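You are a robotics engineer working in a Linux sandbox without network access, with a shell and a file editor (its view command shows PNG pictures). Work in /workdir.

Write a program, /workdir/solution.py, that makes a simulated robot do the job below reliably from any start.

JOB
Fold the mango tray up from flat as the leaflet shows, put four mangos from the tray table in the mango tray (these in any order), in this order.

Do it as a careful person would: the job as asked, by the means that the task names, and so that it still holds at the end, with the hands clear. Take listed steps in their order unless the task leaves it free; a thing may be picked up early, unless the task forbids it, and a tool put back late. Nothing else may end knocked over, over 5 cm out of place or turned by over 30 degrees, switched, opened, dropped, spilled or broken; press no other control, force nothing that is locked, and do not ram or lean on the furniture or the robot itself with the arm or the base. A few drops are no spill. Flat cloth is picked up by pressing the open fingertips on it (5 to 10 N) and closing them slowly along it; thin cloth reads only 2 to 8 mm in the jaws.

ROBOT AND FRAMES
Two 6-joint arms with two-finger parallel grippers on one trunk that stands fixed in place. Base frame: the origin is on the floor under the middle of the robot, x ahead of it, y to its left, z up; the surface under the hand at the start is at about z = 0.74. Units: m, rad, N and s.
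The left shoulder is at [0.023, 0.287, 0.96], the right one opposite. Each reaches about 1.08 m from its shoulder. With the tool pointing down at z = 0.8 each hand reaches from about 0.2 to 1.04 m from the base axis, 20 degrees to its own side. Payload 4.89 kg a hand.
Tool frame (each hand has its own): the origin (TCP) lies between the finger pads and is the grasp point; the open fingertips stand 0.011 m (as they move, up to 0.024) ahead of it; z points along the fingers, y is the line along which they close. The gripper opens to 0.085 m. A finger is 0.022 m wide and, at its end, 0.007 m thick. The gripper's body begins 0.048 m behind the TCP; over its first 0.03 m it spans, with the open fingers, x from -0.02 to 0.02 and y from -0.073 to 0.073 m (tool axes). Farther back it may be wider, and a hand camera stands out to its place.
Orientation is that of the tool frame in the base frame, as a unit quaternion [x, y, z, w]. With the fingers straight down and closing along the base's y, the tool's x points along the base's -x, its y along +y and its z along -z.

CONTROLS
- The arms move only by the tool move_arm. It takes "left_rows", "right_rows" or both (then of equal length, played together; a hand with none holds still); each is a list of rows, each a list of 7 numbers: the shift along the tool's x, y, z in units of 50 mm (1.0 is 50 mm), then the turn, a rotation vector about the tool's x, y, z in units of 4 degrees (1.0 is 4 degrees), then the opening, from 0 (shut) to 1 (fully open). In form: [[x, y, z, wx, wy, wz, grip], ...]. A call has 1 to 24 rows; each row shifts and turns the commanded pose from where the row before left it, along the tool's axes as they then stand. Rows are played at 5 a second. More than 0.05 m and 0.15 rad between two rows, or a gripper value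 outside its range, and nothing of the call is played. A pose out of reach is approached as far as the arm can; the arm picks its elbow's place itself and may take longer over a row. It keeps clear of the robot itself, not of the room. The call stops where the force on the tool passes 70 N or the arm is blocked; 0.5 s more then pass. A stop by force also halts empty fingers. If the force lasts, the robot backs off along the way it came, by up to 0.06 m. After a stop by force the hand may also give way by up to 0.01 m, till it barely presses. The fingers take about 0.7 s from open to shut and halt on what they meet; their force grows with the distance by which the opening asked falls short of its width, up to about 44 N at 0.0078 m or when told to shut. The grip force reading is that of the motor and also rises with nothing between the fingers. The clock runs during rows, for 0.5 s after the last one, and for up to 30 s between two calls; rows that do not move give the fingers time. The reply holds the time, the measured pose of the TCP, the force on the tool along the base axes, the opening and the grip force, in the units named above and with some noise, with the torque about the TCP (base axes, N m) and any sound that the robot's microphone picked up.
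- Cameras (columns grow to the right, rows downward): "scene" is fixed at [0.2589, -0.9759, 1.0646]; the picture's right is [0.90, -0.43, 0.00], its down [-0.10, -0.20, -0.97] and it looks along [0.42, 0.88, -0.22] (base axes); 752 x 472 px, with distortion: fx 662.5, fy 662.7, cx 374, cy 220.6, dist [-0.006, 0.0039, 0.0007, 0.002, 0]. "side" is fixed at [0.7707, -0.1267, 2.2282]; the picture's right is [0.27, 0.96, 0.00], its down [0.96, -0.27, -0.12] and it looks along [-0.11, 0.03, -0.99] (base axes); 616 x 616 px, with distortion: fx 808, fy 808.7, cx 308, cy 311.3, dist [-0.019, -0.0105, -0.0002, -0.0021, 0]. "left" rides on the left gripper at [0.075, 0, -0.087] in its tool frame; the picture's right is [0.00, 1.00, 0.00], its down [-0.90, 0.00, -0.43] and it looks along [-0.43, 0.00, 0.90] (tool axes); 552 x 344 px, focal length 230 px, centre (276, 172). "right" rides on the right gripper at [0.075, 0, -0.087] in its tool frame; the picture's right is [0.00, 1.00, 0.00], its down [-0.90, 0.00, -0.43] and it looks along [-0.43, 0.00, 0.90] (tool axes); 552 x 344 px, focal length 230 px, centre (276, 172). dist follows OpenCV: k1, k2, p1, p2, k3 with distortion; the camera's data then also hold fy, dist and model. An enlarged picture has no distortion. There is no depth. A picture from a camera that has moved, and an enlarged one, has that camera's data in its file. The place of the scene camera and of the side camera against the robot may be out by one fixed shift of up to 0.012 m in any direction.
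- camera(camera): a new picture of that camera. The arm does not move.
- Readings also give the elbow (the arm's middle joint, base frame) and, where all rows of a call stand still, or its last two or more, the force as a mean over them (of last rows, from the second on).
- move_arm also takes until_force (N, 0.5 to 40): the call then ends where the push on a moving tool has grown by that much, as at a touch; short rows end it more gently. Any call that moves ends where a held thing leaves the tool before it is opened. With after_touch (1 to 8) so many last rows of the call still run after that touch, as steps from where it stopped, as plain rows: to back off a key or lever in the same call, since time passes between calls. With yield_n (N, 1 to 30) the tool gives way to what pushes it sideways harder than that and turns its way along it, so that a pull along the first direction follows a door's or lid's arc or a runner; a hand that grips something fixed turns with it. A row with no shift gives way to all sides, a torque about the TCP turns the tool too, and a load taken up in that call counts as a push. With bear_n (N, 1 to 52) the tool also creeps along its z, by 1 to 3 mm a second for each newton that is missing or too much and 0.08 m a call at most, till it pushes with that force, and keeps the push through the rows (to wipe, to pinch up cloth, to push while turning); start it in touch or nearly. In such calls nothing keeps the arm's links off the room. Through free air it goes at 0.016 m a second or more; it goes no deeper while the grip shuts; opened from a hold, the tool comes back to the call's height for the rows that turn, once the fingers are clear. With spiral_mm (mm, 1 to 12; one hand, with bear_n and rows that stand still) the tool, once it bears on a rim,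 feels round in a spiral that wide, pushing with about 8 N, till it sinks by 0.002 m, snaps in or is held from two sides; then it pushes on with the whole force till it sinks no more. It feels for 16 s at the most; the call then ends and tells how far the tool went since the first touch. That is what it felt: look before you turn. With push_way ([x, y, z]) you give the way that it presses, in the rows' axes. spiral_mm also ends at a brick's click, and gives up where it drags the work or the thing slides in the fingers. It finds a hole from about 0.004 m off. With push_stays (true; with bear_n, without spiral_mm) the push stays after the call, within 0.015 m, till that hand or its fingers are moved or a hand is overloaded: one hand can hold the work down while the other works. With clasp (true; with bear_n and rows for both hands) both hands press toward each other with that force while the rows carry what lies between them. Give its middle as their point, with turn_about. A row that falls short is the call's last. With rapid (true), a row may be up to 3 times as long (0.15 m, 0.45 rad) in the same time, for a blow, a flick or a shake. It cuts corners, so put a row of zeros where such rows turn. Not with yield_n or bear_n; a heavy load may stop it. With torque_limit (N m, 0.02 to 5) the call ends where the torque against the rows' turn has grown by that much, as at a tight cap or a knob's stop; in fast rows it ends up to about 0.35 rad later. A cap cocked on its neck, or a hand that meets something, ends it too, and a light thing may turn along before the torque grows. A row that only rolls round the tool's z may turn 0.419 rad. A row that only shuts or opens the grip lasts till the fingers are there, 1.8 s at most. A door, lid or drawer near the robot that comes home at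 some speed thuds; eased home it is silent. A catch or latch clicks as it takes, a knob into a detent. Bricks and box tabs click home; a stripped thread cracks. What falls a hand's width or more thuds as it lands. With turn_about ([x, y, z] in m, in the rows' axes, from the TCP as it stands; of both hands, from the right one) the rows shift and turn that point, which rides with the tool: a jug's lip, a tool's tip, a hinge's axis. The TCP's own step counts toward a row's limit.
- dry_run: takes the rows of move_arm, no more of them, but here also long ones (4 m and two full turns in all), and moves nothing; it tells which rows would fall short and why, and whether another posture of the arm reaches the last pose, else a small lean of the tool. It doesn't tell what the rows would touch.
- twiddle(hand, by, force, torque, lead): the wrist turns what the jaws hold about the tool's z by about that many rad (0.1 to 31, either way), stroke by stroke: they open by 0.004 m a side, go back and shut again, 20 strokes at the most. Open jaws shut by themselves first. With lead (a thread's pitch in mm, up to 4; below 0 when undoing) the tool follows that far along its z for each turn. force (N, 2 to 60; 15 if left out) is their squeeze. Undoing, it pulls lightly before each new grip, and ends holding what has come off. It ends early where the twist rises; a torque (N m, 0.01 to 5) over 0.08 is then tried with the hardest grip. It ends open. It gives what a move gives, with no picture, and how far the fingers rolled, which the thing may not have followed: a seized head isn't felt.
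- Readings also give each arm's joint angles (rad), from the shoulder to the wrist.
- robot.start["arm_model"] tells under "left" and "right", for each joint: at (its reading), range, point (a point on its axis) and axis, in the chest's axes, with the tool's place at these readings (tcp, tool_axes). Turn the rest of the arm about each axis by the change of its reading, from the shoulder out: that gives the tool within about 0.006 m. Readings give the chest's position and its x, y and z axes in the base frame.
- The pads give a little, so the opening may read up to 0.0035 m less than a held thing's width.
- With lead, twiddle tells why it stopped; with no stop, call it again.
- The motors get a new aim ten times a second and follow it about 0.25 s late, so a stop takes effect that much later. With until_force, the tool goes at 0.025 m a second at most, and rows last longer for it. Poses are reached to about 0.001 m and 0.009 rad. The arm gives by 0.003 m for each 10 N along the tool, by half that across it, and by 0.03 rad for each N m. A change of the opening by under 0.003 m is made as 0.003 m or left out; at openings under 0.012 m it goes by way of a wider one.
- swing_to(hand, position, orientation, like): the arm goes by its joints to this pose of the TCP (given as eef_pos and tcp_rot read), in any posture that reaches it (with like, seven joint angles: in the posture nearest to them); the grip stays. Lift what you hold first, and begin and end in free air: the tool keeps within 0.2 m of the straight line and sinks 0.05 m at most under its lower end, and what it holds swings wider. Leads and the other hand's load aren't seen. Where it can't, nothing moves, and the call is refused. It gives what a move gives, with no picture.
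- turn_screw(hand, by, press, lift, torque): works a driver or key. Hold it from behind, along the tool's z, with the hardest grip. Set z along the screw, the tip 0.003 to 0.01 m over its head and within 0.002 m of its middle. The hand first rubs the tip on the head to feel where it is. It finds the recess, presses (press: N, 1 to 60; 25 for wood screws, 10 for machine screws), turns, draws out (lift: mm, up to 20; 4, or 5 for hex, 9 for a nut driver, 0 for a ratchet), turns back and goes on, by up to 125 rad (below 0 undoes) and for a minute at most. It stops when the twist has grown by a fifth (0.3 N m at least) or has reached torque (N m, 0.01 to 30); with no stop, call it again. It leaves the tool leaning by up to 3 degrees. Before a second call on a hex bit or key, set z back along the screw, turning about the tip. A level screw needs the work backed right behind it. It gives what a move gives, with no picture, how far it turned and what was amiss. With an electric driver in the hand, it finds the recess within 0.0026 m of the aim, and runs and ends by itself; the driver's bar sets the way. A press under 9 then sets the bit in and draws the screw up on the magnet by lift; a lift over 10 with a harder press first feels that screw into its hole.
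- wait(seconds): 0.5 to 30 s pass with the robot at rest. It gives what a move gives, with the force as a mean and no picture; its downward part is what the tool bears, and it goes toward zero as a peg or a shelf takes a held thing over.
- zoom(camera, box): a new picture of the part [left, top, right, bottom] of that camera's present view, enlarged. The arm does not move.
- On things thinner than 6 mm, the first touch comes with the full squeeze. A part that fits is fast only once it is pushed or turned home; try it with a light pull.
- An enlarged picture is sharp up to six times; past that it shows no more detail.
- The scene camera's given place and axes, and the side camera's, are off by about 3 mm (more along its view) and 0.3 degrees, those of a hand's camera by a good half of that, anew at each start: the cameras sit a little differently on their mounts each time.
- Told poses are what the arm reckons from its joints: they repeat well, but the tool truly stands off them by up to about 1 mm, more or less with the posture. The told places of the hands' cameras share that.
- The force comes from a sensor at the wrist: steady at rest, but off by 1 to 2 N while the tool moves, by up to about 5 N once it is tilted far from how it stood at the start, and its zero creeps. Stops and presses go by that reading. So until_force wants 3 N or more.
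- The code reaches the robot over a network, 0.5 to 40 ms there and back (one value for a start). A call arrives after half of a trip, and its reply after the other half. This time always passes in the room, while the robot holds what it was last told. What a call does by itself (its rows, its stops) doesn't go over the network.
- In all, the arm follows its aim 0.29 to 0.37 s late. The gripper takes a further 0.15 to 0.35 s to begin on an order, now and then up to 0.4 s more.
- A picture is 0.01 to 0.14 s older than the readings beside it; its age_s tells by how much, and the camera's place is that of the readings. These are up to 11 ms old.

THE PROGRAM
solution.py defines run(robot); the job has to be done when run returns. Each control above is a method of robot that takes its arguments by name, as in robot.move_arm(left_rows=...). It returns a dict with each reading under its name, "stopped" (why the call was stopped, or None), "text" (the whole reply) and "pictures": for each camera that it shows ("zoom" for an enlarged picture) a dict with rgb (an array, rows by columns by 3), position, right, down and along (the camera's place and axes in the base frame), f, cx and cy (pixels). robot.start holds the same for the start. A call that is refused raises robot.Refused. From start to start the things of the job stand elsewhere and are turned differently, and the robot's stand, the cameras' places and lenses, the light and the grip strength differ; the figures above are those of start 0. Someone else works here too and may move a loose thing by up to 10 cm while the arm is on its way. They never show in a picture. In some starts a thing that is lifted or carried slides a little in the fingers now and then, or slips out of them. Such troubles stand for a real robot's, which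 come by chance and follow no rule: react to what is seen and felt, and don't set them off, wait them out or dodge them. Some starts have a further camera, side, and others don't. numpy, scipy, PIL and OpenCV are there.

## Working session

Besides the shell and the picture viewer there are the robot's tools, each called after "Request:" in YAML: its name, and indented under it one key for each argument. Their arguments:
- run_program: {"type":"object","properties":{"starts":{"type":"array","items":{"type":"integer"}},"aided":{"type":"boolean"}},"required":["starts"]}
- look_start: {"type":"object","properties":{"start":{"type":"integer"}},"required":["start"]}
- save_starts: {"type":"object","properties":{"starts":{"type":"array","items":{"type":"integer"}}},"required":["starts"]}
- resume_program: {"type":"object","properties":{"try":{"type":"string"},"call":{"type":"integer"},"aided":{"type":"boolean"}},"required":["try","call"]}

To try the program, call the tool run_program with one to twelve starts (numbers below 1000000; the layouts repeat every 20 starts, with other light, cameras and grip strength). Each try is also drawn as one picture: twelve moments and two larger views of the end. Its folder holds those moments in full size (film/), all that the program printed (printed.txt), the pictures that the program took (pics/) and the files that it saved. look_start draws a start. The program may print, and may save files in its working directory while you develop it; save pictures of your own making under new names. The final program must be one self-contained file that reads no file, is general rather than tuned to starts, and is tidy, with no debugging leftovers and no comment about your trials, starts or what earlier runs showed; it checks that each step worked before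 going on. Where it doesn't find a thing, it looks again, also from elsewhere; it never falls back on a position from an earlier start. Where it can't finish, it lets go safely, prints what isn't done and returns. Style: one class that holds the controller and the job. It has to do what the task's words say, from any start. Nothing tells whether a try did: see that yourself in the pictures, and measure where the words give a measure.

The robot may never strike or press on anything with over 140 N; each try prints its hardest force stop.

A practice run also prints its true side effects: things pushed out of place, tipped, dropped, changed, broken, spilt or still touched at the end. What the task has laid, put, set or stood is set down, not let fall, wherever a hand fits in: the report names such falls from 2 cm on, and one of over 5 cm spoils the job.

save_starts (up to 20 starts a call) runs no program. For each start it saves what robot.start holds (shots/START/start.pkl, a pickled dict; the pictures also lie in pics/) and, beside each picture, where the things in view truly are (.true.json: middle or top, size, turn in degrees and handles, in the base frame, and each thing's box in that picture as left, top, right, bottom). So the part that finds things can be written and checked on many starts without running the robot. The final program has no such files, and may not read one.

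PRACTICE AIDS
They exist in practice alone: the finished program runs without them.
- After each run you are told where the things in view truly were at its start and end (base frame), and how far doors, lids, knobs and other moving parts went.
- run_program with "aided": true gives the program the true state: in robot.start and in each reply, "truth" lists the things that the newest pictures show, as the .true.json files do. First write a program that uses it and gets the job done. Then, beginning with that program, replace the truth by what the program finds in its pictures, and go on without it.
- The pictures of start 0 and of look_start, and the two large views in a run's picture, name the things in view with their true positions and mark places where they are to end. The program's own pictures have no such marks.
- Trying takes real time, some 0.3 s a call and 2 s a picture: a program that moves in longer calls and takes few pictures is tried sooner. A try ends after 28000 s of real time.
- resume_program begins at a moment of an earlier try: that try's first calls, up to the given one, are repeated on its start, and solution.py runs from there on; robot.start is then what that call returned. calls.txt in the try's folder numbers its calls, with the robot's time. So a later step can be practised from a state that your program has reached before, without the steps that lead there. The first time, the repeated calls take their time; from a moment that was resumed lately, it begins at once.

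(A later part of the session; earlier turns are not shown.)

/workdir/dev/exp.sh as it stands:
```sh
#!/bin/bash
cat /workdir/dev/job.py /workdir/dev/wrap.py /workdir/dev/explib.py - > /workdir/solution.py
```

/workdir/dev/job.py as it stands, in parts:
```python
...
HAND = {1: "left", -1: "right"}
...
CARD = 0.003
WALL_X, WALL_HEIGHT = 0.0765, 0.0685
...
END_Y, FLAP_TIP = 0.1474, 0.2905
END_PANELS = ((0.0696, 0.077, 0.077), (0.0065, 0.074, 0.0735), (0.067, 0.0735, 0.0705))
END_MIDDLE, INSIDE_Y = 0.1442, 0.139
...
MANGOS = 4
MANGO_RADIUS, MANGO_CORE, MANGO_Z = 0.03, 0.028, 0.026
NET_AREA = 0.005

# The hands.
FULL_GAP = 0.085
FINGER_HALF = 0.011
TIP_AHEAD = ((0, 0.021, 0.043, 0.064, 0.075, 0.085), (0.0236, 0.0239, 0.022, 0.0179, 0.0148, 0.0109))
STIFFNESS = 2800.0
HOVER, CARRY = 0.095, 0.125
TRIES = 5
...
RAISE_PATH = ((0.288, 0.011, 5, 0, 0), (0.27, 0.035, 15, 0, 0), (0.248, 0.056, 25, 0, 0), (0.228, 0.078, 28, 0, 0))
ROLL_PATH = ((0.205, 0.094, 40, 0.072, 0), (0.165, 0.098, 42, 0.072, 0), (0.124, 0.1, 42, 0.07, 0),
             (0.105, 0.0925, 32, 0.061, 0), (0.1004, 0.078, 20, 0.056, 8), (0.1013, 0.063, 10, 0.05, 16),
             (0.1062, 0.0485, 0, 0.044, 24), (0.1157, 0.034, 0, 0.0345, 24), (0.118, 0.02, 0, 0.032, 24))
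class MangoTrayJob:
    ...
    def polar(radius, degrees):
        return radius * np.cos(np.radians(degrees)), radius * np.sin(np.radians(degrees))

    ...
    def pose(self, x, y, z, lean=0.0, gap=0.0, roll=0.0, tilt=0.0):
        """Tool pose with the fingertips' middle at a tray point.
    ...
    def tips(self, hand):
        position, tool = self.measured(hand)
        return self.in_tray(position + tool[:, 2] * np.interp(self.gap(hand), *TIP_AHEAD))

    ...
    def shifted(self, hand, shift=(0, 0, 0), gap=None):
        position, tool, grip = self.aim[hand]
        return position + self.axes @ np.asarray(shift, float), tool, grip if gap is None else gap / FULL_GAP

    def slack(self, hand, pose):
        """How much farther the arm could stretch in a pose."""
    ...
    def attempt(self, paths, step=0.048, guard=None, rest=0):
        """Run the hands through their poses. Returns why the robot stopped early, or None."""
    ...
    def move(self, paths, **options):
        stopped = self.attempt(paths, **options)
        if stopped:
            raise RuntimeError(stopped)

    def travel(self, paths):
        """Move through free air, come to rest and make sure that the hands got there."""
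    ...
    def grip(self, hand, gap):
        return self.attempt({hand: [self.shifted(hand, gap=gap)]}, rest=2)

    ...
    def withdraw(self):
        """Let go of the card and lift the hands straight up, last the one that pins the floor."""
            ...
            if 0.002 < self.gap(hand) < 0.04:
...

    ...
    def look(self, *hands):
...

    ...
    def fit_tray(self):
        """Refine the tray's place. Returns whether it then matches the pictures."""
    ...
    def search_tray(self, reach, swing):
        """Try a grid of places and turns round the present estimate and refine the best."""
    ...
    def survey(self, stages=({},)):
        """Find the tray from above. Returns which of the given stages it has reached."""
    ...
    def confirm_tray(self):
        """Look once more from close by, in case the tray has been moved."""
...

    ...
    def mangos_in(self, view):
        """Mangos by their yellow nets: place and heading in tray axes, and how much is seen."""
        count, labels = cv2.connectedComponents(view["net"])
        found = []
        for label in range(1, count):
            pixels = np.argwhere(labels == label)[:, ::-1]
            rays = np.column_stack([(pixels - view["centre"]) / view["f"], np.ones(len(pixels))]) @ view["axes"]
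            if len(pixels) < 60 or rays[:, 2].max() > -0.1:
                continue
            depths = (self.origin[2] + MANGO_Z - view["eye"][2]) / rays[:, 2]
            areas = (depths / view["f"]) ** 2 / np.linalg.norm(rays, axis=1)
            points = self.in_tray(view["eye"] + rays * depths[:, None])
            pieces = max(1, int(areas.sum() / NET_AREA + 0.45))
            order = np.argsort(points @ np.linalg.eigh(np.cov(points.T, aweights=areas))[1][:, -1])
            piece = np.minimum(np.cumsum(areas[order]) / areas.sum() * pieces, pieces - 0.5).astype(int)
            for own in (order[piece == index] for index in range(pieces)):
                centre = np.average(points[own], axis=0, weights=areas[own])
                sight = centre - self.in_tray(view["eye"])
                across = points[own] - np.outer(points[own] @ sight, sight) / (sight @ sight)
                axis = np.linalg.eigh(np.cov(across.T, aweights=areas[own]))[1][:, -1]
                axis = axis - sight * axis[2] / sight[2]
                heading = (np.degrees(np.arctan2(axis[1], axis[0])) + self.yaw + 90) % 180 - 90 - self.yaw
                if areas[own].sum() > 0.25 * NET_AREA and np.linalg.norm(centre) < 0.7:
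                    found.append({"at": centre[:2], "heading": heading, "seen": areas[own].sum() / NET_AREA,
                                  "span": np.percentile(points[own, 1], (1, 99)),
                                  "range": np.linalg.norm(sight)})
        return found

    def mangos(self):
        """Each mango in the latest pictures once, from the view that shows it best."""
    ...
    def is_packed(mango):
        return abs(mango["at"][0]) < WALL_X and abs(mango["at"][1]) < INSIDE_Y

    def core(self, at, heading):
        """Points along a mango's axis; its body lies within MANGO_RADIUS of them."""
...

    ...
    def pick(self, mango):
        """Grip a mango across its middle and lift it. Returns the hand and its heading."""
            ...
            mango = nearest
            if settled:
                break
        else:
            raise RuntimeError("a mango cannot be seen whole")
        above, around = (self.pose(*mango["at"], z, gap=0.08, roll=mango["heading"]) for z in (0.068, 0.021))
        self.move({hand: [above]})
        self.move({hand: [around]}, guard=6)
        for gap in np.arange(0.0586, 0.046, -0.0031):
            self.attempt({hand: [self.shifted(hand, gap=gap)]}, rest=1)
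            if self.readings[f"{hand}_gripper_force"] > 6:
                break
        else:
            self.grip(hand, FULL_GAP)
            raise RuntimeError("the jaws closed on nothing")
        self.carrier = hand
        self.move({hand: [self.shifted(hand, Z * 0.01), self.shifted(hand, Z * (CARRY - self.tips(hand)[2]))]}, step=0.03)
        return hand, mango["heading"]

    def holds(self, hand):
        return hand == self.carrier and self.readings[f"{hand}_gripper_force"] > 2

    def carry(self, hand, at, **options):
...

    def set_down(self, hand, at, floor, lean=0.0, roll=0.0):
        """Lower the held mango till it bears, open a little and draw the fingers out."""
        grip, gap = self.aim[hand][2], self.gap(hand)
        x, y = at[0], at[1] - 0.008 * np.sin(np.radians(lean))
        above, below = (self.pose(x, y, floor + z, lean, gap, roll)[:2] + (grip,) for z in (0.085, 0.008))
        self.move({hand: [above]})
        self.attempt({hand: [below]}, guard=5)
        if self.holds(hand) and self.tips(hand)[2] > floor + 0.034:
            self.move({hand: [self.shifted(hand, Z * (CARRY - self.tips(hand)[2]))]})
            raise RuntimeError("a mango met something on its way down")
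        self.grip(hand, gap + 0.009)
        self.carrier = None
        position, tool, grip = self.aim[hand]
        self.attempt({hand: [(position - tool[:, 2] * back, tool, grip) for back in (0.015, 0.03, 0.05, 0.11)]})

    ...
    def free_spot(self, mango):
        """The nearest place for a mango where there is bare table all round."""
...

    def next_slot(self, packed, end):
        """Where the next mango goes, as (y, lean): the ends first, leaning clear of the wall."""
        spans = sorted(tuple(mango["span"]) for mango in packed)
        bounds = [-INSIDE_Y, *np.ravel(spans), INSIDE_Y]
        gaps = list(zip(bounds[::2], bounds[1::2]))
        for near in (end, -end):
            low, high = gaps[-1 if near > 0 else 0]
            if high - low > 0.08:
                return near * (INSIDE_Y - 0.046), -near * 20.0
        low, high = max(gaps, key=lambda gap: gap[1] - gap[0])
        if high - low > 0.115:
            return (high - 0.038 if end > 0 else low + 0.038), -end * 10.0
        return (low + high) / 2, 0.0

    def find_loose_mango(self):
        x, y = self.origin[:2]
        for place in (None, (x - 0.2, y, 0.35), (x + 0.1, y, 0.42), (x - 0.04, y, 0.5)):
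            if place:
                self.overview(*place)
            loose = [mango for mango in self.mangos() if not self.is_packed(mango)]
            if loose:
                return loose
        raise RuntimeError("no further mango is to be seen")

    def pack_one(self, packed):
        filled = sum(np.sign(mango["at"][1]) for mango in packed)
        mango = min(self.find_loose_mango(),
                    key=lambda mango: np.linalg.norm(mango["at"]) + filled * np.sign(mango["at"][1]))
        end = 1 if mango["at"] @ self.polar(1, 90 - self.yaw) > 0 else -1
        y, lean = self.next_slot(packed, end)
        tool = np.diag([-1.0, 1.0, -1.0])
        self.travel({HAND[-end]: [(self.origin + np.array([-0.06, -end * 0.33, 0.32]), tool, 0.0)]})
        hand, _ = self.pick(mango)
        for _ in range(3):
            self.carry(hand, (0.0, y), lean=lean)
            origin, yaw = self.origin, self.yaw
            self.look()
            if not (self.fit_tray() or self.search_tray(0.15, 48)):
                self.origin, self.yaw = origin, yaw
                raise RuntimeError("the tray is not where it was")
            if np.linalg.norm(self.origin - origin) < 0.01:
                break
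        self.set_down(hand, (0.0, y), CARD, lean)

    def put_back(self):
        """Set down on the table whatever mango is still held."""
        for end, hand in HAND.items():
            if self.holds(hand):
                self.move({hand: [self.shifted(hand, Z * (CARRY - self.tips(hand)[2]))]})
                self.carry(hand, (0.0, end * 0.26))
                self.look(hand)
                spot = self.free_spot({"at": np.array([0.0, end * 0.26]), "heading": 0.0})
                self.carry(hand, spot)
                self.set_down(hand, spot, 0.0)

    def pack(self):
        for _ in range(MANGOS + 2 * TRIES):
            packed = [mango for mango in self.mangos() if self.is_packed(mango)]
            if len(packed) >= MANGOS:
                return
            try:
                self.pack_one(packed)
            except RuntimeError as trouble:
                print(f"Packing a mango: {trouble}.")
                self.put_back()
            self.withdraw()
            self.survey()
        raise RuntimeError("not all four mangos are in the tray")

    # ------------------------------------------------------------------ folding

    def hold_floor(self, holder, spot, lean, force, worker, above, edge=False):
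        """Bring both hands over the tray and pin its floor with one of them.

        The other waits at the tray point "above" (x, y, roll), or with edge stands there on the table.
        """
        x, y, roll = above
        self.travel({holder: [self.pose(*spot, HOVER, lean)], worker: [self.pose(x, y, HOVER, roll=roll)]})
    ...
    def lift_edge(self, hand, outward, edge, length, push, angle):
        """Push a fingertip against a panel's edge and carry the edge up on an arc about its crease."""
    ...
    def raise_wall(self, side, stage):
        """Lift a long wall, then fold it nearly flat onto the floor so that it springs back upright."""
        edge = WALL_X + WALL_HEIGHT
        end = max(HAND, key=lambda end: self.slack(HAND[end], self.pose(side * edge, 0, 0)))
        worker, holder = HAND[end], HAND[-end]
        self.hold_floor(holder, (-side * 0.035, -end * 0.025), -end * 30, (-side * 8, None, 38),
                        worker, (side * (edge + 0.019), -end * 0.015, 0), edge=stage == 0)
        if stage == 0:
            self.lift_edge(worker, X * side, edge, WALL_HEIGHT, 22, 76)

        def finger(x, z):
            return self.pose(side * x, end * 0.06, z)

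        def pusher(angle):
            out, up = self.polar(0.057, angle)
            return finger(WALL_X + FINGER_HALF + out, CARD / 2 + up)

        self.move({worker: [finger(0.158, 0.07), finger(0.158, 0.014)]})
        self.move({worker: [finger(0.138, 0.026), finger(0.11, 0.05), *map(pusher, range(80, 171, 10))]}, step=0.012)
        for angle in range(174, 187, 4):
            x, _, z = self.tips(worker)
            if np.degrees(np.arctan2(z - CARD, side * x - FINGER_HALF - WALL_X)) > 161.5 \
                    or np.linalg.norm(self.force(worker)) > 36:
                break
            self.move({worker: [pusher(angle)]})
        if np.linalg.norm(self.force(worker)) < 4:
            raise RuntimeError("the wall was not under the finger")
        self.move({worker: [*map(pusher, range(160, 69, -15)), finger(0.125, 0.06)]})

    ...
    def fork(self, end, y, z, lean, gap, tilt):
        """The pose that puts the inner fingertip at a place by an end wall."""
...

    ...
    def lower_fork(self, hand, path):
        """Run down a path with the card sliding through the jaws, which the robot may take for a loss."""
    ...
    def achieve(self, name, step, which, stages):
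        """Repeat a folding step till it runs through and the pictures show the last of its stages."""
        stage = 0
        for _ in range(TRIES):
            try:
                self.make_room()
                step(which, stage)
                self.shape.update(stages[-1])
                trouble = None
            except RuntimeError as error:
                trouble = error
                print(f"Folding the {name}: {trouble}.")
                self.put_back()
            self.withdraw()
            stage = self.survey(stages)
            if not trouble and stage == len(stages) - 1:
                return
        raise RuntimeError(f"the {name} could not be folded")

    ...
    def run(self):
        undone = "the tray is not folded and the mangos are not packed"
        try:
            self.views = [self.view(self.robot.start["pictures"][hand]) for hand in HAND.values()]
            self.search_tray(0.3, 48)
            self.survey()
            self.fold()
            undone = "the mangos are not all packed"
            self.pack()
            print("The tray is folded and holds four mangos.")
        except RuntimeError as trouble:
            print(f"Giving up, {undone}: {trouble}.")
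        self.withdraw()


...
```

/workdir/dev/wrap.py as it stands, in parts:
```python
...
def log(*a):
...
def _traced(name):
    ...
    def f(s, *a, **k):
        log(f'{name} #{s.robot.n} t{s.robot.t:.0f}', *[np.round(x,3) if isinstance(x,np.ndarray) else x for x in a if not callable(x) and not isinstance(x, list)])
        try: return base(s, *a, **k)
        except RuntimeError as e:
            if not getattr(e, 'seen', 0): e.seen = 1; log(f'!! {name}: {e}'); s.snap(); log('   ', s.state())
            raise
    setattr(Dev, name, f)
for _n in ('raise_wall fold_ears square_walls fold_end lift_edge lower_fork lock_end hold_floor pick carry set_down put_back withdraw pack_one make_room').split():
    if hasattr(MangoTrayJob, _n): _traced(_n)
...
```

```bash
cd /workdir
grep -h -A1 "^SURVEY" runs/036_start*/log.txt | grep "mangos" | python3 -c "
import sys,re
H=[]
for l in sys.stdin:
    for m in re.finditer(r'\[\s*(-?\d+)\s+(-?\d+)\]@(-?\d+) s([\d.]+)',l):
        x,y,h,s=map(float,m.groups())
        if abs(x)<76 and abs(y)<139: H.append((h,s))
import numpy as np
H=np.array(H); print(len(H), np.percentile(H,[0,1,50,99,100],axis=0))
"
cp dev/job.py dev/job_v2.py && python3 - <<'EOF'
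s=open('/workdir/dev/job.py').read()
def rep(a,b,n=1):
    global s
    assert s.count(a)==n,(a,s.count(a))
    s=s.replace(a,b)
rep("""NET_AREA = 0.005
""","""NET_AREA = 0.005
LOOSE_GAP, HOLD_GAP = 0.0625, 0.0505
SLOT = 0.083
""")
rep("FINGER_HALF = 0.011\n","FINGER_HALF, FINGER_THICK = 0.011, 0.007\n")
rep("HOVER, CARRY = 0.095, 0.125","HOVER, CARRY = 0.095, 0.11")
rep("""                                  "span": np.percentile(points[own, 1], (1, 99)),
""","")
rep("""        return abs(mango["at"][0]) < WALL_X and abs(mango["at"][1]) < INSIDE_Y
""","""        return abs(mango["at"][0]) < WALL_X and abs(mango["at"][1]) < INSIDE_Y and abs(mango["heading"]) < 40
""")
a=s.index("        for gap in np.arange(0.0586"); b=s.index("        self.move({hand: [self.shifted(hand, Z * 0.01)")
s=s[:a]+'''        for gap in (LOOSE_GAP, HOLD_GAP):
            self.grip(hand, gap)
        self.carrier = hand
        if not self.holds(hand):
            self.carrier = None
            self.grip(hand, FULL_GAP)
            raise RuntimeError("the jaws closed on nothing")
'''+s[b:]
rep('''self.readings[f"{hand}_gripper_force"] > 2''','''self.readings[f"{hand}_gripper_force"] > 3''')
rep("        self.grip(hand, gap + 0.009)\n","        self.grip(hand, LOOSE_GAP)\n")
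a=s.index("    def next_slot"); b=s.index("    def find_loose_mango")
s=s[:a]+'''    def gaps(self, packed):
        """The free stretches along the tray as rows of (low y, high y), from right to left."""
        cores = [self.core(mango["at"], mango["heading"])[:, 1] for mango in packed]
        spans = sorted((core.min() - MANGO_RADIUS, core.max() + MANGO_RADIUS) for core in cores)
        return np.reshape([-INSIDE_Y, *np.ravel(spans), INSIDE_Y], (-1, 2))

    @staticmethod
    def next_slot(gaps, end):
        """Where the next mango goes, as (y, lean): the ends first, leaning clear of the wall."""
        for near in (end, -end):
            if np.ptp(gaps[-1 if near > 0 else 0]) > SLOT:
                return near * (INSIDE_Y - 0.044), -near * 20.0
        low, high = max(gaps, key=np.ptp)
        if high - low > 0.115:
            return (high - 0.038 if end > 0 else low + 0.038), -end * 10.0
        return (low + high) / 2, 0.0

    def stand_aside(self, end):
        tool = np.diag([-1.0, 1.0, -1.0])
        self.travel({HAND[end]: [(self.origin + np.array([-0.06, end * 0.33, 0.32]), tool, 0.0)]})

    def part_mangos(self, gaps):
        """Put the shut fingers between the packed mangos and roll these toward the ends."""
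        index = 1 + np.argmax(np.ptp(gaps[1:-1], axis=1))
        middle = gaps[index].mean()
        end = max(HAND, key=lambda end: self.slack(HAND[end], self.pose(0.0, middle, 0.03)))
        hand = HAND[end]
        self.stand_aside(-end)
        self.travel({hand: [self.pose(0.0, middle, CARRY)]})
        self.confirm_tray()
        self.move({hand: [self.pose(0.0, middle, 0.07)]})
        self.move({hand: [self.pose(0.0, middle, 0.022)]}, guard=8)
        for near, count in ((-1, index), (1, len(gaps) - 1 - index)):
            reach = INSIDE_Y - 2 * MANGO_RADIUS * count - FINGER_THICK - 0.001
            self.attempt({hand: [self.pose(0.0, near * reach, 0.022)]}, guard=8)
        self.move({hand: [self.pose(0.0, middle, z) for z in (0.03, CARRY)]}, step=0.02)

'''+s[b:]
a=s.index("    def pack_one"); b=s.index("    # ------------------------------------------------------------------ folding")
s=s[:a]+'''    def pack_one(self, packed):
        filled = sum(np.sign(mango["at"][1]) for mango in packed)
        mango = min(self.find_loose_mango(),
                    key=lambda mango: np.linalg.norm(mango["at"]) + 0.1 * filled * np.sign(mango["at"][1]))
        end = 1 if mango["at"] @ self.polar(1, 90 - self.yaw) > 0 else -1
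        y, lean = self.next_slot(self.gaps(packed), end)
        self.stand_aside(-end)
        hand, _ = self.pick(mango)
        for _ in range(3):
            self.carry(hand, (0.0, y), lean=lean)
            origin, yaw = self.origin, self.yaw
            self.look()
            if not (self.fit_tray() or self.search_tray(0.15, 48)):
                self.origin, self.yaw = origin, yaw
                raise RuntimeError("the tray is not where it was")
            if np.linalg.norm(self.origin - origin) < 0.01:
                break
        self.set_down(hand, (0.0, y), CARD, lean)

    def put_back(self):
        """Set down on the table whatever mango is still held."""
        for end, hand in HAND.items():
            if self.holds(hand):
                self.move({hand: [self.shifted(hand, Z * (CARRY - self.tips(hand)[2]))]})
                self.carry(hand, (0.0, end * 0.26))
                self.look()
                spot = self.free_spot({"at": np.array([0.0, end * 0.26]), "heading": 0.0})
                self.carry(hand, spot)
                self.set_down(hand, spot, 0.0)

    def recover(self, task, trouble):
        print(f"{task}: {trouble}.")
        for _ in range(TRIES):
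            try:
                return self.put_back()
            except RuntimeError as error:
                print(f"Putting a mango back: {error}.")

    def pack(self):
        for _ in range(MANGOS + 2 * TRIES):
            packed = [mango for mango in self.mangos() if self.is_packed(mango)]
            if len(packed) >= MANGOS:
                return
            try:
                gaps = self.gaps(packed)
                if np.ptp(gaps, axis=1).max() < SLOT:
                    self.part_mangos(gaps)
                else:
                    self.pack_one(packed)
            except RuntimeError as trouble:
                self.recover("Packing a mango", trouble)
            self.withdraw()
            self.survey()
        raise RuntimeError("not all four mangos are in the tray")

'''+s[b:]
rep('''                print(f"Folding the {name}: {trouble}.")
                self.put_back()
''','''                self.recover(f"Folding the {name}", trouble)
''')
rep('''            print(f"Giving up, {undone}: {trouble}.")
''','''            self.recover(f"Giving up, {undone}", trouble)
''')
open('/workdir/dev/job.py','w').write(s)
w=open('/workdir/dev/wrap.py').read()
w=w.replace("pack_one make_room'","pack_one make_room part_mangos'").replace("and not isinstance(x, list)])","and not isinstance(x, (list, dict))])")
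open('/workdir/dev/wrap.py','w').write(w)
EOF
cat dev/job.py dev/wrap.py > solution.py && python3 -c "import ast;ast.parse(open('solution.py').read())"; sed -n '/def faces/,/def fit_tray/p' dev/job.py
```

```text
239 [[-7.    0.95]
 [-4.62  0.97]
 [ 2.    1.09]
 [ 8.    1.17]
 [ 9.    1.17]]
    def faces(self, view, shape):
        """The panels' faces that are turned toward a camera."""
        eye, faces = self.in_tray(view["eye"]), []
        for outline in self.panels(shape):
            normal = np.cross(outline[1] - outline[0], outline[2] - outline[1])
            normal *= np.sign(normal @ (eye - outline[0])) / np.linalg.norm(normal)
            faces.append(outline + normal * CARD / 2)
        return faces

    def silhouette(self, view, faces, origin, yaw):
        """The share of each pixel that the tray covers."""
        height, width = view["card"].shape
        mask, axes = np.zeros((2 * height, 2 * width), np.uint8), self.turn(Z, yaw)
        for face in faces:
            corners = 2 * self.project(view, origin + face @ axes.T) + 0.5
            cv2.fillConvexPoly(mask, np.rint(16 * corners).astype(np.int32), 255, shift=4)
        return cv2.resize(mask, (width, height), interpolation=cv2.INTER_AREA).astype(np.float32) / 255

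    def agreement(self, faces, origin, yaw):
        """Green covered less table covered, if the tray stood there."""
        return sum(float(np.vdot(self.silhouette(view, own, origin, yaw), view["card"]))
                   for view, own in zip(self.views, faces))

    def fit_tray(self):
```

```bash
cd /workdir && python3 - <<'EOF'
s=open('/workdir/dev/job.py').read()
def rep(a,b,n=1):
    global s
    assert s.count(a)==n,(a,s.count(a))
    s=s.replace(a,b)
rep('''        if stage == 0:
            self.lift_edge(worker, Y * end, FLAP_TIP, END_PANELS[2][0] + 0.002, 15, 64)
        self.move({worker: [self.fork(end, 0.303, z, 0, 0, 0) for z in (0.085, 0.008)]})
        self.move({worker: [self.fork(end, *point) for point in RAISE_PATH + ROLL_PATH[:1]]}, step=0.012)
        self.lower_fork(worker, [self.fork(end, *point) for pair in zip(ROLL_PATH, ROLL_PATH[1:])
                                 for point in np.linspace(*pair, 4)[1:]])
''','''        if stage == 0:
            self.lift_edge(worker, Y * end, FLAP_TIP, END_PANELS[2][0] + 0.002, 15, 64)
        if self.shape["end", end][0] < 90:
            self.clicks[end] = 0
            self.move({worker: [self.fork(end, 0.303, z, 0, 0, 0) for z in (0.085, 0.008)]})
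            self.move({worker: [self.fork(end, *point) for point in RAISE_PATH + ROLL_PATH[:1]]}, step=0.012)
            self.lower_fork(worker, [self.fork(end, *point) for pair in zip(ROLL_PATH, ROLL_PATH[1:])
                                     for point in np.linspace(*pair, 4)[1:]])
        else:
            y, z, *stance = ROLL_PATH[-1]
            self.move({worker: [self.fork(end, y, 0.11, *stance)]})
            self.move({worker: [self.fork(end, y, z, *stance)]}, guard=10)
''')
rep('''        """Repeat a folding step till it runs through and the pictures show the last of its stages."""
        stage = 0
''','''        """Repeat a folding step till the pictures show its last stage, after a clean run or twice in a row."""
        stage, last = 0, len(stages) - 1
''')
rep('''            stage = self.survey(stages)
            if not trouble and stage == len(stages) - 1:
                return
''','''            before, stage = stage, self.survey(stages)
            if stage == last and (not trouble or before == last):
                return
''')
open('/workdir/dev/job.py','w').write(s)
EOF
cat dev/job.py dev/wrap.py > solution.py && python3 -c "import ast;ast.parse(open('solution.py').read())"
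cat > dev/sum.sh <<'EOF'
#!/bin/bash
# summary of a run number: troubles and the last survey
for d in /workdir/runs/$1_start*; do
  echo "== $(basename $d): $(tr '\n' ' ' < $d/printed.txt | sed 's/; the commanded pose is now the measured one//g; s/(the readings are from after the stop)//g' | cut -c1-${2:-420})"
  grep "^SURVEY" $d/log.txt | tail -1 | grep -oE "m\[[^]]*\]@-?[0-9]+" | tr -s ' ' | tr '\n' ' '; echo " parts $(grep -c '^part_mangos' $d/log.txt) picks $(grep -c '^pick' $d/log.txt) clicks $(grep -o click $d/log.txt | wc -l)"
done
EOF
chmod +x dev/sum.sh
```

```text
(no output)
```

Request:
run_program:
  starts: [21,43,64,86,107,128,149,170,192,214,236,259]
  aided: true

```text
start 21: the program ran to its end; ended at 408 s after 275 calls; force stops 1, the hardest at 70 N; side effects: none; picture: runs/042_start21/film.png
truly, at the start (base frame, m): mango tray middle [0.58, 0.04, 0.741], turned 70.0 degrees; mango middle [0.69, -0.366, 0.765], turned 3.0 degrees; mango tray inside top [0.577, 0.042, 0.743], turned 70.0 degrees; mango middle [0.687, 0.398, 0.765], turned -21.0 degrees; mango middle [0.521, -0.361, 0.765], turned 14.0 degrees; mango middle [0.501, 0.413, 0.765], turned -44.0 degrees; mango tray right back ear middle [0.54, 0.247, 0.741], turned to 0.0 degrees (shut 90.0, open 0.0); mango tray right inner wall middle [0.67, 0.282, 0.741], turned to 0.0 degrees (shut 90.0, open 0.0); mango tray right wall top middle [0.657, 0.248, 0.741], turned to 0.0 degrees (shut 90.0, open 0.0); mango tray right outer wall middle [0.644, 0.212, 0.741], turned to 0.0 degrees (shut 90.0, open 0.0); mango tray left front ear middle [0.621, -0.166, 0.741], turned to 0.0 degrees (shut 90.0, open 0.0); mango tray left wall top middle [0.503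, -0.167, 0.741], turned to 0.0 degrees (shut 90.0, open 0.0); mango tray left inner wall middle [0.49, -0.202, 0.741], turned to 0.0 degrees (shut 90.0, open 0.0); mango tray left outer wall middle [0.517, -0.131, 0.741], turned to 0.0 degrees (shut 90.0, open 0.0); mango tray right front ear middle [0.746, 0.171, 0.741], turned to 0.0 degrees (shut 90.0, open 0.0); mango tray left back ear middle [0.415, -0.09, 0.741], turned to 0.0 degrees (shut 90.0, open 0.0)
truly, at the end (base frame, m): mango tray middle [0.582, 0.045, 0.741], turned 67.0 degrees; mango middle [0.62, 0.146, 0.768], turned -16.0 degrees; mango tray inside top [0.578, 0.046, 0.743], turned 67.0 degrees; mango middle [0.534, -0.054, 0.769], turned -24.0 degrees; mango middle [0.602, 0.091, 0.769], turned -21.0 degrees; mango middle [0.57, 0.017, 0.768], turned -22.0 degrees; mango tray left wall top middle [0.526, -0.089, 0.811], turned to 89.5 degrees (shut 90.0, open 0.0); mango tray right wall top middle [0.638, 0.179, 0.811], turned to 88.8 degrees (shut 90.0, open 0.0); mango tray left front ear middle [0.564, -0.105, 0.775], turned to 89.6 degrees (shut 90.0, open 0.0); mango tray left outer wall middle [0.524, -0.092, 0.776], turned to 89.6 degrees (shut 90.0, open 0.0); mango tray left inner wall middle [0.527, -0.086, 0.777], turned to 89.9 degrees (shut 90.0, open 0.0); mango tray right back ear middle [0.599, 0.195, 0.775], turned to 89.6 degrees (shut 90.0, open 0.0); mango tray left back ear middle [0.487, -0.073, 0.775], turned to 89.6 degrees (shut 90.0, open 0.0); mango tray right outer wall middle [0.639, 0.182, 0.776], turned to 89.6 degrees (shut 90.0, open 0.0); mango tray right inner wall middle [0.636, 0.175, 0.777], turned to 90.8 degrees (shut 90.0, open 0.0); mango tray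 right front ear middle [0.677, 0.162, 0.775], turned to 89.6 degrees (shut 90.0, open 0.0)
truly, parts that move: mango tray right back ear turns from 90 (shut) to 0 (open) degrees: 0 at the start, -71.7 to 90.8 on the way, 89.6 at the end; mango tray right inner wall turns from 90 (shut) to 0 (open) degrees: 0 at the start, 0 to 120.8 on the way, 90.8 at the end; mango tray right wall top turns from 90 (shut) to 0 (open) degrees: 0 at the start, -0.4 to 90.3 on the way, 88.8 at the end; mango tray right outer wall turns from 90 (shut) to 0 (open) degrees: 0 at the start, 0 to 90.4 on the way, 89.6 at the end; mango tray left front ear turns from 90 (shut) to 0 (open) degrees: 0 at the start, -78.7 to 90.1 on the way, 89.6 at the end; mango tray left wall top turns from 90 (shut) to 0 (open) degrees: 0 at the start, -0.3 to 90.9 on the way, 89.5 at the end; mango tray left inner wall turns from 90 (shut) to 0 (open) degrees: 0 at the start, 0 to 139 on the way, 89.9 at the end; mango tray left outer wall turns from 90 (shut) to 0 (open) degrees: 0 at the start, -0.4 to 90.5 on the way, 89.6 at the end
Folding the right end wall: stopped in row 4 (left hand): the force on the tool passed its limit at 70 N (the readings are from after the stop); the commanded pose is now the measured one.
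The tray is folded and holds four mangos.
t=408 real 697

start 43: the program ran to its end; ended at 397 s after 249 calls; force stops 0; side effects: none; picture: runs/042_start43/film.png
truly, at the start (base frame, m): mango tray middle [0.68, 0.048, 0.741], turned -95.0 degrees; mango middle [0.898, 0.335, 0.765], turned 13.0 degrees; mango tray inside top [0.684, 0.048, 0.743], turned -95.0 degrees; mango middle [0.624, 0.394, 0.765], turned -23.0 degrees; mango middle [0.923, -0.288, 0.765], turned -28.0 degrees; mango middle [0.602, -0.387, 0.765], turned 20.0 degrees; mango tray left front ear middle [0.587, 0.238, 0.741], turned to 0.0 degrees (shut 90.0, open 0.0); mango tray left wall top middle [0.7, 0.268, 0.741], turned to 0.0 degrees (shut 90.0, open 0.0); mango tray left outer wall middle [0.697, 0.231, 0.741], turned to 0.0 degrees (shut 90.0, open 0.0); mango tray left inner wall middle [0.704, 0.306, 0.741], turned to 0.0 degrees (shut 90.0, open 0.0); mango tray right front ear middle [0.554, -0.121, 0.741], turned to 0.0 degrees (shut 90.0, open 0.0); mango tray front wall middle [0.569, 0.059, 0.741], turned to 0.0 degrees (shut 90.0, open 0.0); mango tray right wall top middle [0.66, -0.171, 0.741], turned to 0.0 degrees (shut 90.0, open 0.0); mango tray right inner wall middle [0.656, -0.209, 0.741], turned to 0.0 degrees (shut 90.0, open 0.0); mango tray right outer wall middle [0.663, -0.134, 0.741], turned to 0.0 degrees (shut 90.0, open 0.0); mango tray left back ear middle [0.806, 0.217, 0.741], turned to 0.0 degrees (shut 90.0, open 0.0)
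truly, at the end (base frame, m): mango tray middle [0.682, 0.05, 0.741], turned -95.0 degrees; mango middle [0.69, 0.159, 0.769], turned -1.0 degrees; mango tray inside top [0.686, 0.05, 0.743], turned -95.0 degrees; mango middle [0.671, -0.059, 0.769], turned -6.0 degrees; mango middle [0.684, 0.1, 0.769], turned -2.0 degrees; mango middle [0.674, 0.018, 0.768], turned -4.0 degrees; mango tray right wall top middle [0.67, -0.094, 0.811], turned to 87.1 degrees (shut 90.0, open 0.0); mango tray left wall top middle [0.695, 0.195, 0.811], turned to 87.8 degrees (shut 90.0, open 0.0); mango tray right outer wall middle [0.669, -0.098, 0.776], turned to 89.6 degrees (shut 90.0, open 0.0); mango tray left front ear middle [0.654, 0.199, 0.775], turned to 89.6 degrees (shut 90.0, open 0.0); mango tray right inner wall middle [0.67, -0.091, 0.777], turned to 92.2 degrees (shut 90.0, open 0.0); mango tray left outer wall middle [0.696, 0.198, 0.776], turned to 89.6 degrees (shut 90.0, open 0.0); mango tray left inner wall middle [0.695, 0.191, 0.777], turned to 91.6 degrees (shut 90.0, open 0.0); mango tray right back ear middle [0.711, -0.098, 0.775], turned to 89.6 degrees (shut 90.0, open 0.0); mango tray left back ear middle [0.737, 0.191, 0.775], turned to 89.6 degrees (shut 90.0, open 0.0); mango tray front wall middle [0.606, 0.057, 0.776], turned to 89.3 degrees (shut 90.0, open 0.0)
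truly, parts that move: mango tray left front ear turns from 90 (shut) to 0 (open) degrees: 0 at the start, -72.5 to 90.1 on the way, 89.6 at the end; mango tray left wall top turns from 90 (shut) to 0 (open) degrees: 0 at the start, -0.3 to 89.3 on the way, 87.8 at the end; mango tray left outer wall turns from 90 (shut) to 0 (open) degrees: 0 at the start, 0 to 90.4 on the way, 89.6 at the end; mango tray left inner wall turns from 90 (shut) to 0 (open) degrees: 0 at the start, 0 to 121.5 on the way, 91.6 at the end; mango tray right front ear turns from 90 (shut) to 0 (open) degrees: 0 at the start, -72.5 to 90.1 on the way, 89.6 at the end; mango tray front wall turns from 90 (shut) to 0 (open) degrees: 0 at the start, 0 to 161 on the way, 89.3 at the end; mango tray right wall top turns from 90 (shut) to 0 (open) degrees: 0 at the start, -0.4 to 89.6 on the way, 87.1 at the end; mango tray right inner wall turns from 90 (shut) to 0 (open) degrees: 0 at the start, 0 to 138 on the way, 92.2 at the end
The tray is folded and holds four mangos.
t=397 real 698

start 64: the program ran to its end; ended at 431 s after 266 calls; force stops 0; side effects: none; picture: runs/042_start64/film.png
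truly, at the start (base frame, m): mango tray middle [0.63, 0.074, 0.741], turned 113.0 degrees; mango middle [0.523, -0.344, 0.765], turned 33.0 degrees; mango tray inside top [0.627, 0.073, 0.743], turned 113.0 degrees; mango middle [0.688, -0.3, 0.765], turned -35.0 degrees; mango middle [0.735, 0.329, 0.765], turned -11.0 degrees; mango middle [0.521, 0.442, 0.765], turned -5.0 degrees; mango tray right front ear middle [0.661, 0.283, 0.741], turned to 0.0 degrees (shut 90.0, open 0.0); mango tray right wall top middle [0.544, 0.278, 0.741], turned to 0.0 degrees (shut 90.0, open 0.0); mango tray right inner wall middle [0.53, 0.312, 0.741], turned to 0.0 degrees (shut 90.0, open 0.0); mango tray right outer wall middle [0.559, 0.243, 0.741], turned to 0.0 degrees (shut 90.0, open 0.0); mango tray right back ear middle [0.459, 0.197, 0.741], turned to 0.0 degrees (shut 90.0, open 0.0); mango tray left back ear middle [0.599, -0.134, 0.741], turned to 0.0 degrees (shut 90.0, open 0.0); mango tray front wall middle [0.733, 0.118, 0.741], turned to 0.0 degrees (shut 90.0, open 0.0); mango tray left wall top middle [0.716, -0.129, 0.741], turned to 0.0 degrees (shut 90.0, open 0.0); mango tray left outer wall middle [0.702, -0.094, 0.741], turned to 0.0 degrees (shut 90.0, open 0.0); mango tray left inner wall middle [0.731, -0.164, 0.741], turned to 0.0 degrees (shut 90.0, open 0.0)
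truly, at the end (base frame, m): mango tray middle [0.636, 0.071, 0.741], turned 112.0 degrees; mango middle [0.592, 0.17, 0.768], turned 28.0 degrees; mango tray inside top [0.633, 0.069, 0.743], turned 112.0 degrees; mango middle [0.679, -0.031, 0.769], turned 25.0 degrees; mango middle [0.617, 0.118, 0.768], turned 23.0 degrees; mango middle [0.645, 0.04, 0.768], turned 24.0 degrees; mango tray right wall top middle [0.581, 0.205, 0.81], turned to 91.5 degrees (shut 90.0, open 0.0); mango tray left wall top middle [0.692, -0.064, 0.811], turned to 87.2 degrees (shut 90.0, open 0.0); mango tray right front ear middle [0.62, 0.221, 0.775], turned to 89.6 degrees (shut 90.0, open 0.0); mango tray right outer wall middle [0.58, 0.208, 0.776], turned to 89.6 degrees (shut 90.0, open 0.0); mango tray right inner wall middle [0.583, 0.201, 0.776], turned to 87.9 degrees (shut 90.0, open 0.0); mango tray left back ear middle [0.653, -0.079, 0.775], turned to 89.6 degrees (shut 90.0, open 0.0); mango tray right back ear middle [0.543, 0.189, 0.775], turned to 89.6 degrees (shut 90.0, open 0.0); mango tray left inner wall middle [0.69, -0.06, 0.777], turned to 92.2 degrees (shut 90.0, open 0.0); mango tray left outer wall middle [0.693, -0.067, 0.776], turned to 89.6 degrees (shut 90.0, open 0.0); mango tray left front ear middle [0.73, -0.048, 0.775], turned to 89.6 degrees (shut 90.0, open 0.0)
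truly, parts that move: mango tray right front ear turns from 90 (shut) to 0 (open) degrees: 0 at the start, -78.8 to 90 on the way, 89.6 at the end; mango tray right wall top turns from 90 (shut) to 0 (open) degrees: 0 at the start, -0.4 to 93 on the way, 91.5 at the end; mango tray right inner wall turns from 90 (shut) to 0 (open) degrees: 0 at the start, 0 to 124.9 on the way, 87.9 at the end; mango tray right outer wall turns from 90 (shut) to 0 (open) degrees: 0 at the start, 0 to 90.4 on the way, 89.6 at the end; mango tray right back ear turns from 90 (shut) to 0 (open) degrees: 0 at the start, -74 to 90 on the way, 89.6 at the end; mango tray left back ear turns from 90 (shut) to 0 (open) degrees: 0 at the start, -74 to 90.1 on the way, 89.6 at the end; mango tray front wall turns from 90 (shut) to 0 (open) degrees: 0 at the start, 0 to 161.7 on the way, 89.3 at the end; mango tray left wall top turns from 90 (shut) to 0 (open) degrees: 0 at the start, -0.3 to 89.7 on the way, 87.2 at the end
The tray is folded and holds four mangos.
t=431 real 742

start 86: the program ran to its end; ended at 423 s after 268 calls; force stops 0; side effects: none; picture: runs/042_start86/film.png
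truly, at the start (base frame, m): mango tray middle [0.634, 0.116, 0.741], turned 103.0 degrees; mango middle [0.88, 0.356, 0.765], turned -12.0 degrees; mango tray inside top [0.63, 0.115, 0.743], turned 103.0 degrees; mango middle [0.722, -0.289, 0.765], turned -10.0 degrees; mango middle [0.593, 0.468, 0.765], turned 21.0 degrees; mango middle [0.554, -0.312, 0.765], turned 47.0 degrees; mango tray right inner wall middle [0.578, 0.368, 0.741], turned to 0.0 degrees (shut 90.0, open 0.0); mango tray right wall top middle [0.586, 0.331, 0.741], turned to 0.0 degrees (shut 90.0, open 0.0); mango tray right outer wall middle [0.594, 0.295, 0.741], turned to 0.0 degrees (shut 90.0, open 0.0); mango tray right front ear middle [0.702, 0.315, 0.741], turned to 0.0 degrees (shut 90.0, open 0.0); mango tray right back ear middle [0.488, 0.268, 0.741], turned to 0.0 degrees (shut 90.0, open 0.0); mango tray left inner wall middle [0.69, -0.136, 0.741], turned to 0.0 degrees (shut 90.0, open 0.0); mango tray left wall top middle [0.682, -0.1, 0.741], turned to 0.0 degrees (shut 90.0, open 0.0); mango tray left outer wall middle [0.674, -0.063, 0.741], turned to 0.0 degrees (shut 90.0, open 0.0); mango tray left back ear middle [0.566, -0.083, 0.741], turned to 0.0 degrees (shut 90.0, open 0.0); mango tray front wall middle [0.742, 0.14, 0.741], turned to 0.0 degrees (shut 90.0, open 0.0)
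truly, at the end (base frame, m): mango tray middle [0.638, 0.118, 0.741], turned 102.0 degrees; mango middle [0.627, 0.166, 0.769], turned 15.0 degrees; mango tray inside top [0.634, 0.117, 0.743], turned 102.0 degrees; mango middle [0.613, 0.225, 0.769], turned 14.0 degrees; mango middle [0.658, 0.011, 0.769], turned 10.0 degrees; mango middle [0.639, 0.085, 0.768], turned 13.0 degrees; mango tray right wall top middle [0.607, 0.26, 0.811], turned to 87.4 degrees (shut 90.0, open 0.0); mango tray left wall top middle [0.669, -0.024, 0.811], turned to 89.7 degrees (shut 90.0, open 0.0); mango tray right outer wall middle [0.606, 0.263, 0.776], turned to 89.6 degrees (shut 90.0, open 0.0); mango tray right inner wall middle [0.608, 0.256, 0.777], turned to 92.0 degrees (shut 90.0, open 0.0); mango tray left back ear middle [0.628, -0.033, 0.775], turned to 89.6 degrees (shut 90.0, open 0.0); mango tray right front ear middle [0.648, 0.269, 0.775], turned to 89.6 degrees (shut 90.0, open 0.0); mango tray right back ear middle [0.566, 0.251, 0.775], turned to 89.6 degrees (shut 90.0, open 0.0); mango tray left outer wall middle [0.669, -0.027, 0.776], turned to 89.6 degrees (shut 90.0, open 0.0); mango tray left inner wall middle [0.668, -0.02, 0.776], turned to 89.7 degrees (shut 90.0, open 0.0); mango tray left front ear middle [0.71, -0.015, 0.775], turned to 89.6 degrees (shut 90.0, open 0.0)
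truly, parts that move: mango tray right inner wall turns from 90 (shut) to 0 (open) degrees: 0 at the start, 0 to 123.9 on the way, 92 at the end; mango tray right wall top turns from 90 (shut) to 0 (open) degrees: 0 at the start, -0.5 to 88.7 on the way, 87.4 at the end; mango tray right outer wall turns from 90 (shut) to 0 (open) degrees: 0 at the start, 0 to 90.4 on the way, 89.6 at the end; mango tray right front ear turns from 90 (shut) to 0 (open) degrees: 0 at the start, -78.8 to 90 on the way, 89.6 at the end; mango tray right back ear turns from 90 (shut) to 0 (open) degrees: 0 at the start, -75.4 to 90 on the way, 89.6 at the end; mango tray left inner wall turns from 90 (shut) to 0 (open) degrees: 0 at the start, 0 to 138.3 on the way, 89.7 at the end; mango tray left wall top turns from 90 (shut) to 0 (open) degrees: 0 at the start, -0.3 to 91.1 on the way, 89.7 at the end; mango tray left outer wall turns from 90 (shut) to 0 (open) degrees: 0 at the start, -0.3 to 90.4 on the way, 89.6 at the end
The tray is folded and holds four mangos.
t=423 real 804

start 107: the program ran to its end; ended at 401 s after 257 calls; force stops 0; side effects: none; picture: runs/042_start107/film.png
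truly, at the start (base frame, m): mango tray middle [0.618, -0.008, 0.741], turned -69.0 degrees; mango middle [0.525, 0.337, 0.765], turned -3.0 degrees; mango tray inside top [0.622, -0.006, 0.743], turned -69.0 degrees; mango middle [0.721, -0.381, 0.765], turned 11.0 degrees; mango middle [0.539, -0.357, 0.765], turned 19.0 degrees; mango middle [0.808, 0.328, 0.765], turned -32.0 degrees; mango tray left back ear middle [0.655, 0.2, 0.741], turned to 0.0 degrees (shut 90.0, open 0.0); mango tray right inner wall middle [0.712, -0.248, 0.741], turned to 0.0 degrees (shut 90.0, open 0.0); mango tray right front ear middle [0.582, -0.215, 0.741], turned to 0.0 degrees (shut 90.0, open 0.0); mango tray right wall top middle [0.699, -0.213, 0.741], turned to 0.0 degrees (shut 90.0, open 0.0); mango tray right outer wall middle [0.685, -0.178, 0.741], turned to 0.0 degrees (shut 90.0, open 0.0); mango tray left wall top middle [0.538, 0.198, 0.741], turned to 0.0 degrees (shut 90.0, open 0.0); mango tray left outer wall middle [0.552, 0.163, 0.741], turned to 0.0 degrees (shut 90.0, open 0.0); mango tray left inner wall middle [0.525, 0.233, 0.741], turned to 0.0 degrees (shut 90.0, open 0.0); mango tray back wall middle [0.722, 0.033, 0.741], turned to 0.0 degrees (shut 90.0, open 0.0); mango tray right back ear middle [0.786, -0.135, 0.741], turned to 0.0 degrees (shut 90.0, open 0.0)
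truly, at the end (base frame, m): mango tray middle [0.625, -0.008, 0.741], turned -68.0 degrees; mango middle [0.586, 0.093, 0.769], turned 23.0 degrees; mango tray inside top [0.629, -0.007, 0.743], turned -68.0 degrees; mango middle [0.659, -0.113, 0.769], turned 20.0 degrees; mango middle [0.604, 0.036, 0.769], turned 25.0 degrees; mango middle [0.636, -0.042, 0.768], turned 22.0 degrees; mango tray left wall top middle [0.571, 0.127, 0.811], turned to 89.6 degrees (shut 90.0, open 0.0); mango tray right wall top middle [0.679, -0.143, 0.811], turned to 85.8 degrees (shut 90.0, open 0.0); mango tray left back ear middle [0.61, 0.142, 0.775], turned to 89.6 degrees (shut 90.0, open 0.0); mango tray left outer wall middle [0.57, 0.13, 0.776], turned to 89.6 degrees (shut 90.0, open 0.0); mango tray left inner wall middle [0.572, 0.123, 0.777], turned to 89.8 degrees (shut 90.0, open 0.0); mango tray right front ear middle [0.64, -0.159, 0.775], turned to 89.6 degrees (shut 90.0, open 0.0); mango tray left front ear middle [0.532, 0.111, 0.775], turned to 89.6 degrees (shut 90.0, open 0.0); mango tray right inner wall middle [0.677, -0.14, 0.777], turned to 93.6 degrees (shut 90.0, open 0.0); mango tray right outer wall middle [0.68, -0.146, 0.776], turned to 89.6 degrees (shut 90.0, open 0.0); mango tray right back ear middle [0.718, -0.127, 0.775], turned to 89.6 degrees (shut 90.0, open 0.0)
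truly, parts that move: mango tray left back ear turns from 90 (shut) to 0 (open) degrees: 0 at the start, -78.8 to 90.1 on the way, 89.6 at the end; mango tray right inner wall turns from 90 (shut) to 0 (open) degrees: 0 at the start, 0 to 138.4 on the way, 93.6 at the end; mango tray right front ear turns from 90 (shut) to 0 (open) degrees: 0 at the start, -76.1 to 90 on the way, 89.6 at the end; mango tray right wall top turns from 90 (shut) to 0 (open) degrees: 0 at the start, -0.3 to 88.2 on the way, 85.8 at the end; mango tray right outer wall turns from 90 (shut) to 0 (open) degrees: 0 at the start, -0.3 to 90.4 on the way, 89.6 at the end; mango tray left wall top turns from 90 (shut) to 0 (open) degrees: 0 at the start, -0.6 to 91 on the way, 89.6 at the end; mango tray left outer wall turns from 90 (shut) to 0 (open) degrees: 0 at the start, 0 to 90.4 on the way, 89.6 at the end; mango tray left inner wall turns from 90 (shut) to 0 (open) degrees: 0 at the start, 0 to 124.9 on the way, 89.8 at the end
The tray is folded and holds four mangos.
t=401 real 690

start 128: the program ran to its end; ended at 418 s after 273 calls; force stops 0; side effects: none; picture: runs/042_start128/film.png
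truly, at the start (base frame, m): mango tray middle [0.675, -0.115, 0.741], turned 87.0 degrees; mango middle [0.873, -0.498, 0.765], turned -7.0 degrees; mango tray inside top [0.671, -0.115, 0.743], turned 87.0 degrees; mango middle [0.649, 0.292, 0.765], turned 5.0 degrees; mango middle [0.597, -0.426, 0.765], turned 26.0 degrees; mango middle [0.799, 0.321, 0.765], turned -32.0 degrees; mango tray left back ear middle [0.557, -0.289, 0.742], turned to 0.1 degrees (shut 90.0, open 0.0); mango tray left wall top middle [0.665, -0.335, 0.742], turned to 0.0 degrees (shut 90.0, open 0.0); mango tray left outer wall middle [0.667, -0.298, 0.742], turned to 0.0 degrees (shut 90.0, open 0.0); mango tray left inner wall middle [0.663, -0.373, 0.742], turned to 0.0 degrees (shut 90.0, open 0.0); mango tray right back ear middle [0.574, 0.07, 0.742], turned to 0.0 degrees (shut 90.0, open 0.0); mango tray back wall middle [0.564, -0.11, 0.741], turned to 0.0 degrees (shut 90.0, open 0.0); mango tray right inner wall middle [0.687, 0.143, 0.742], turned to 0.0 degrees (shut 90.0, open 0.0); mango tray right wall top middle [0.685, 0.106, 0.742], turned to 0.0 degrees (shut 90.0, open 0.0); mango tray left front ear middle [0.776, -0.299, 0.741], turned to 0.0 degrees (shut 90.0, open 0.0); mango tray right outer wall middle [0.683, 0.068, 0.742], turned to 0.0 degrees (shut 90.0, open 0.0)
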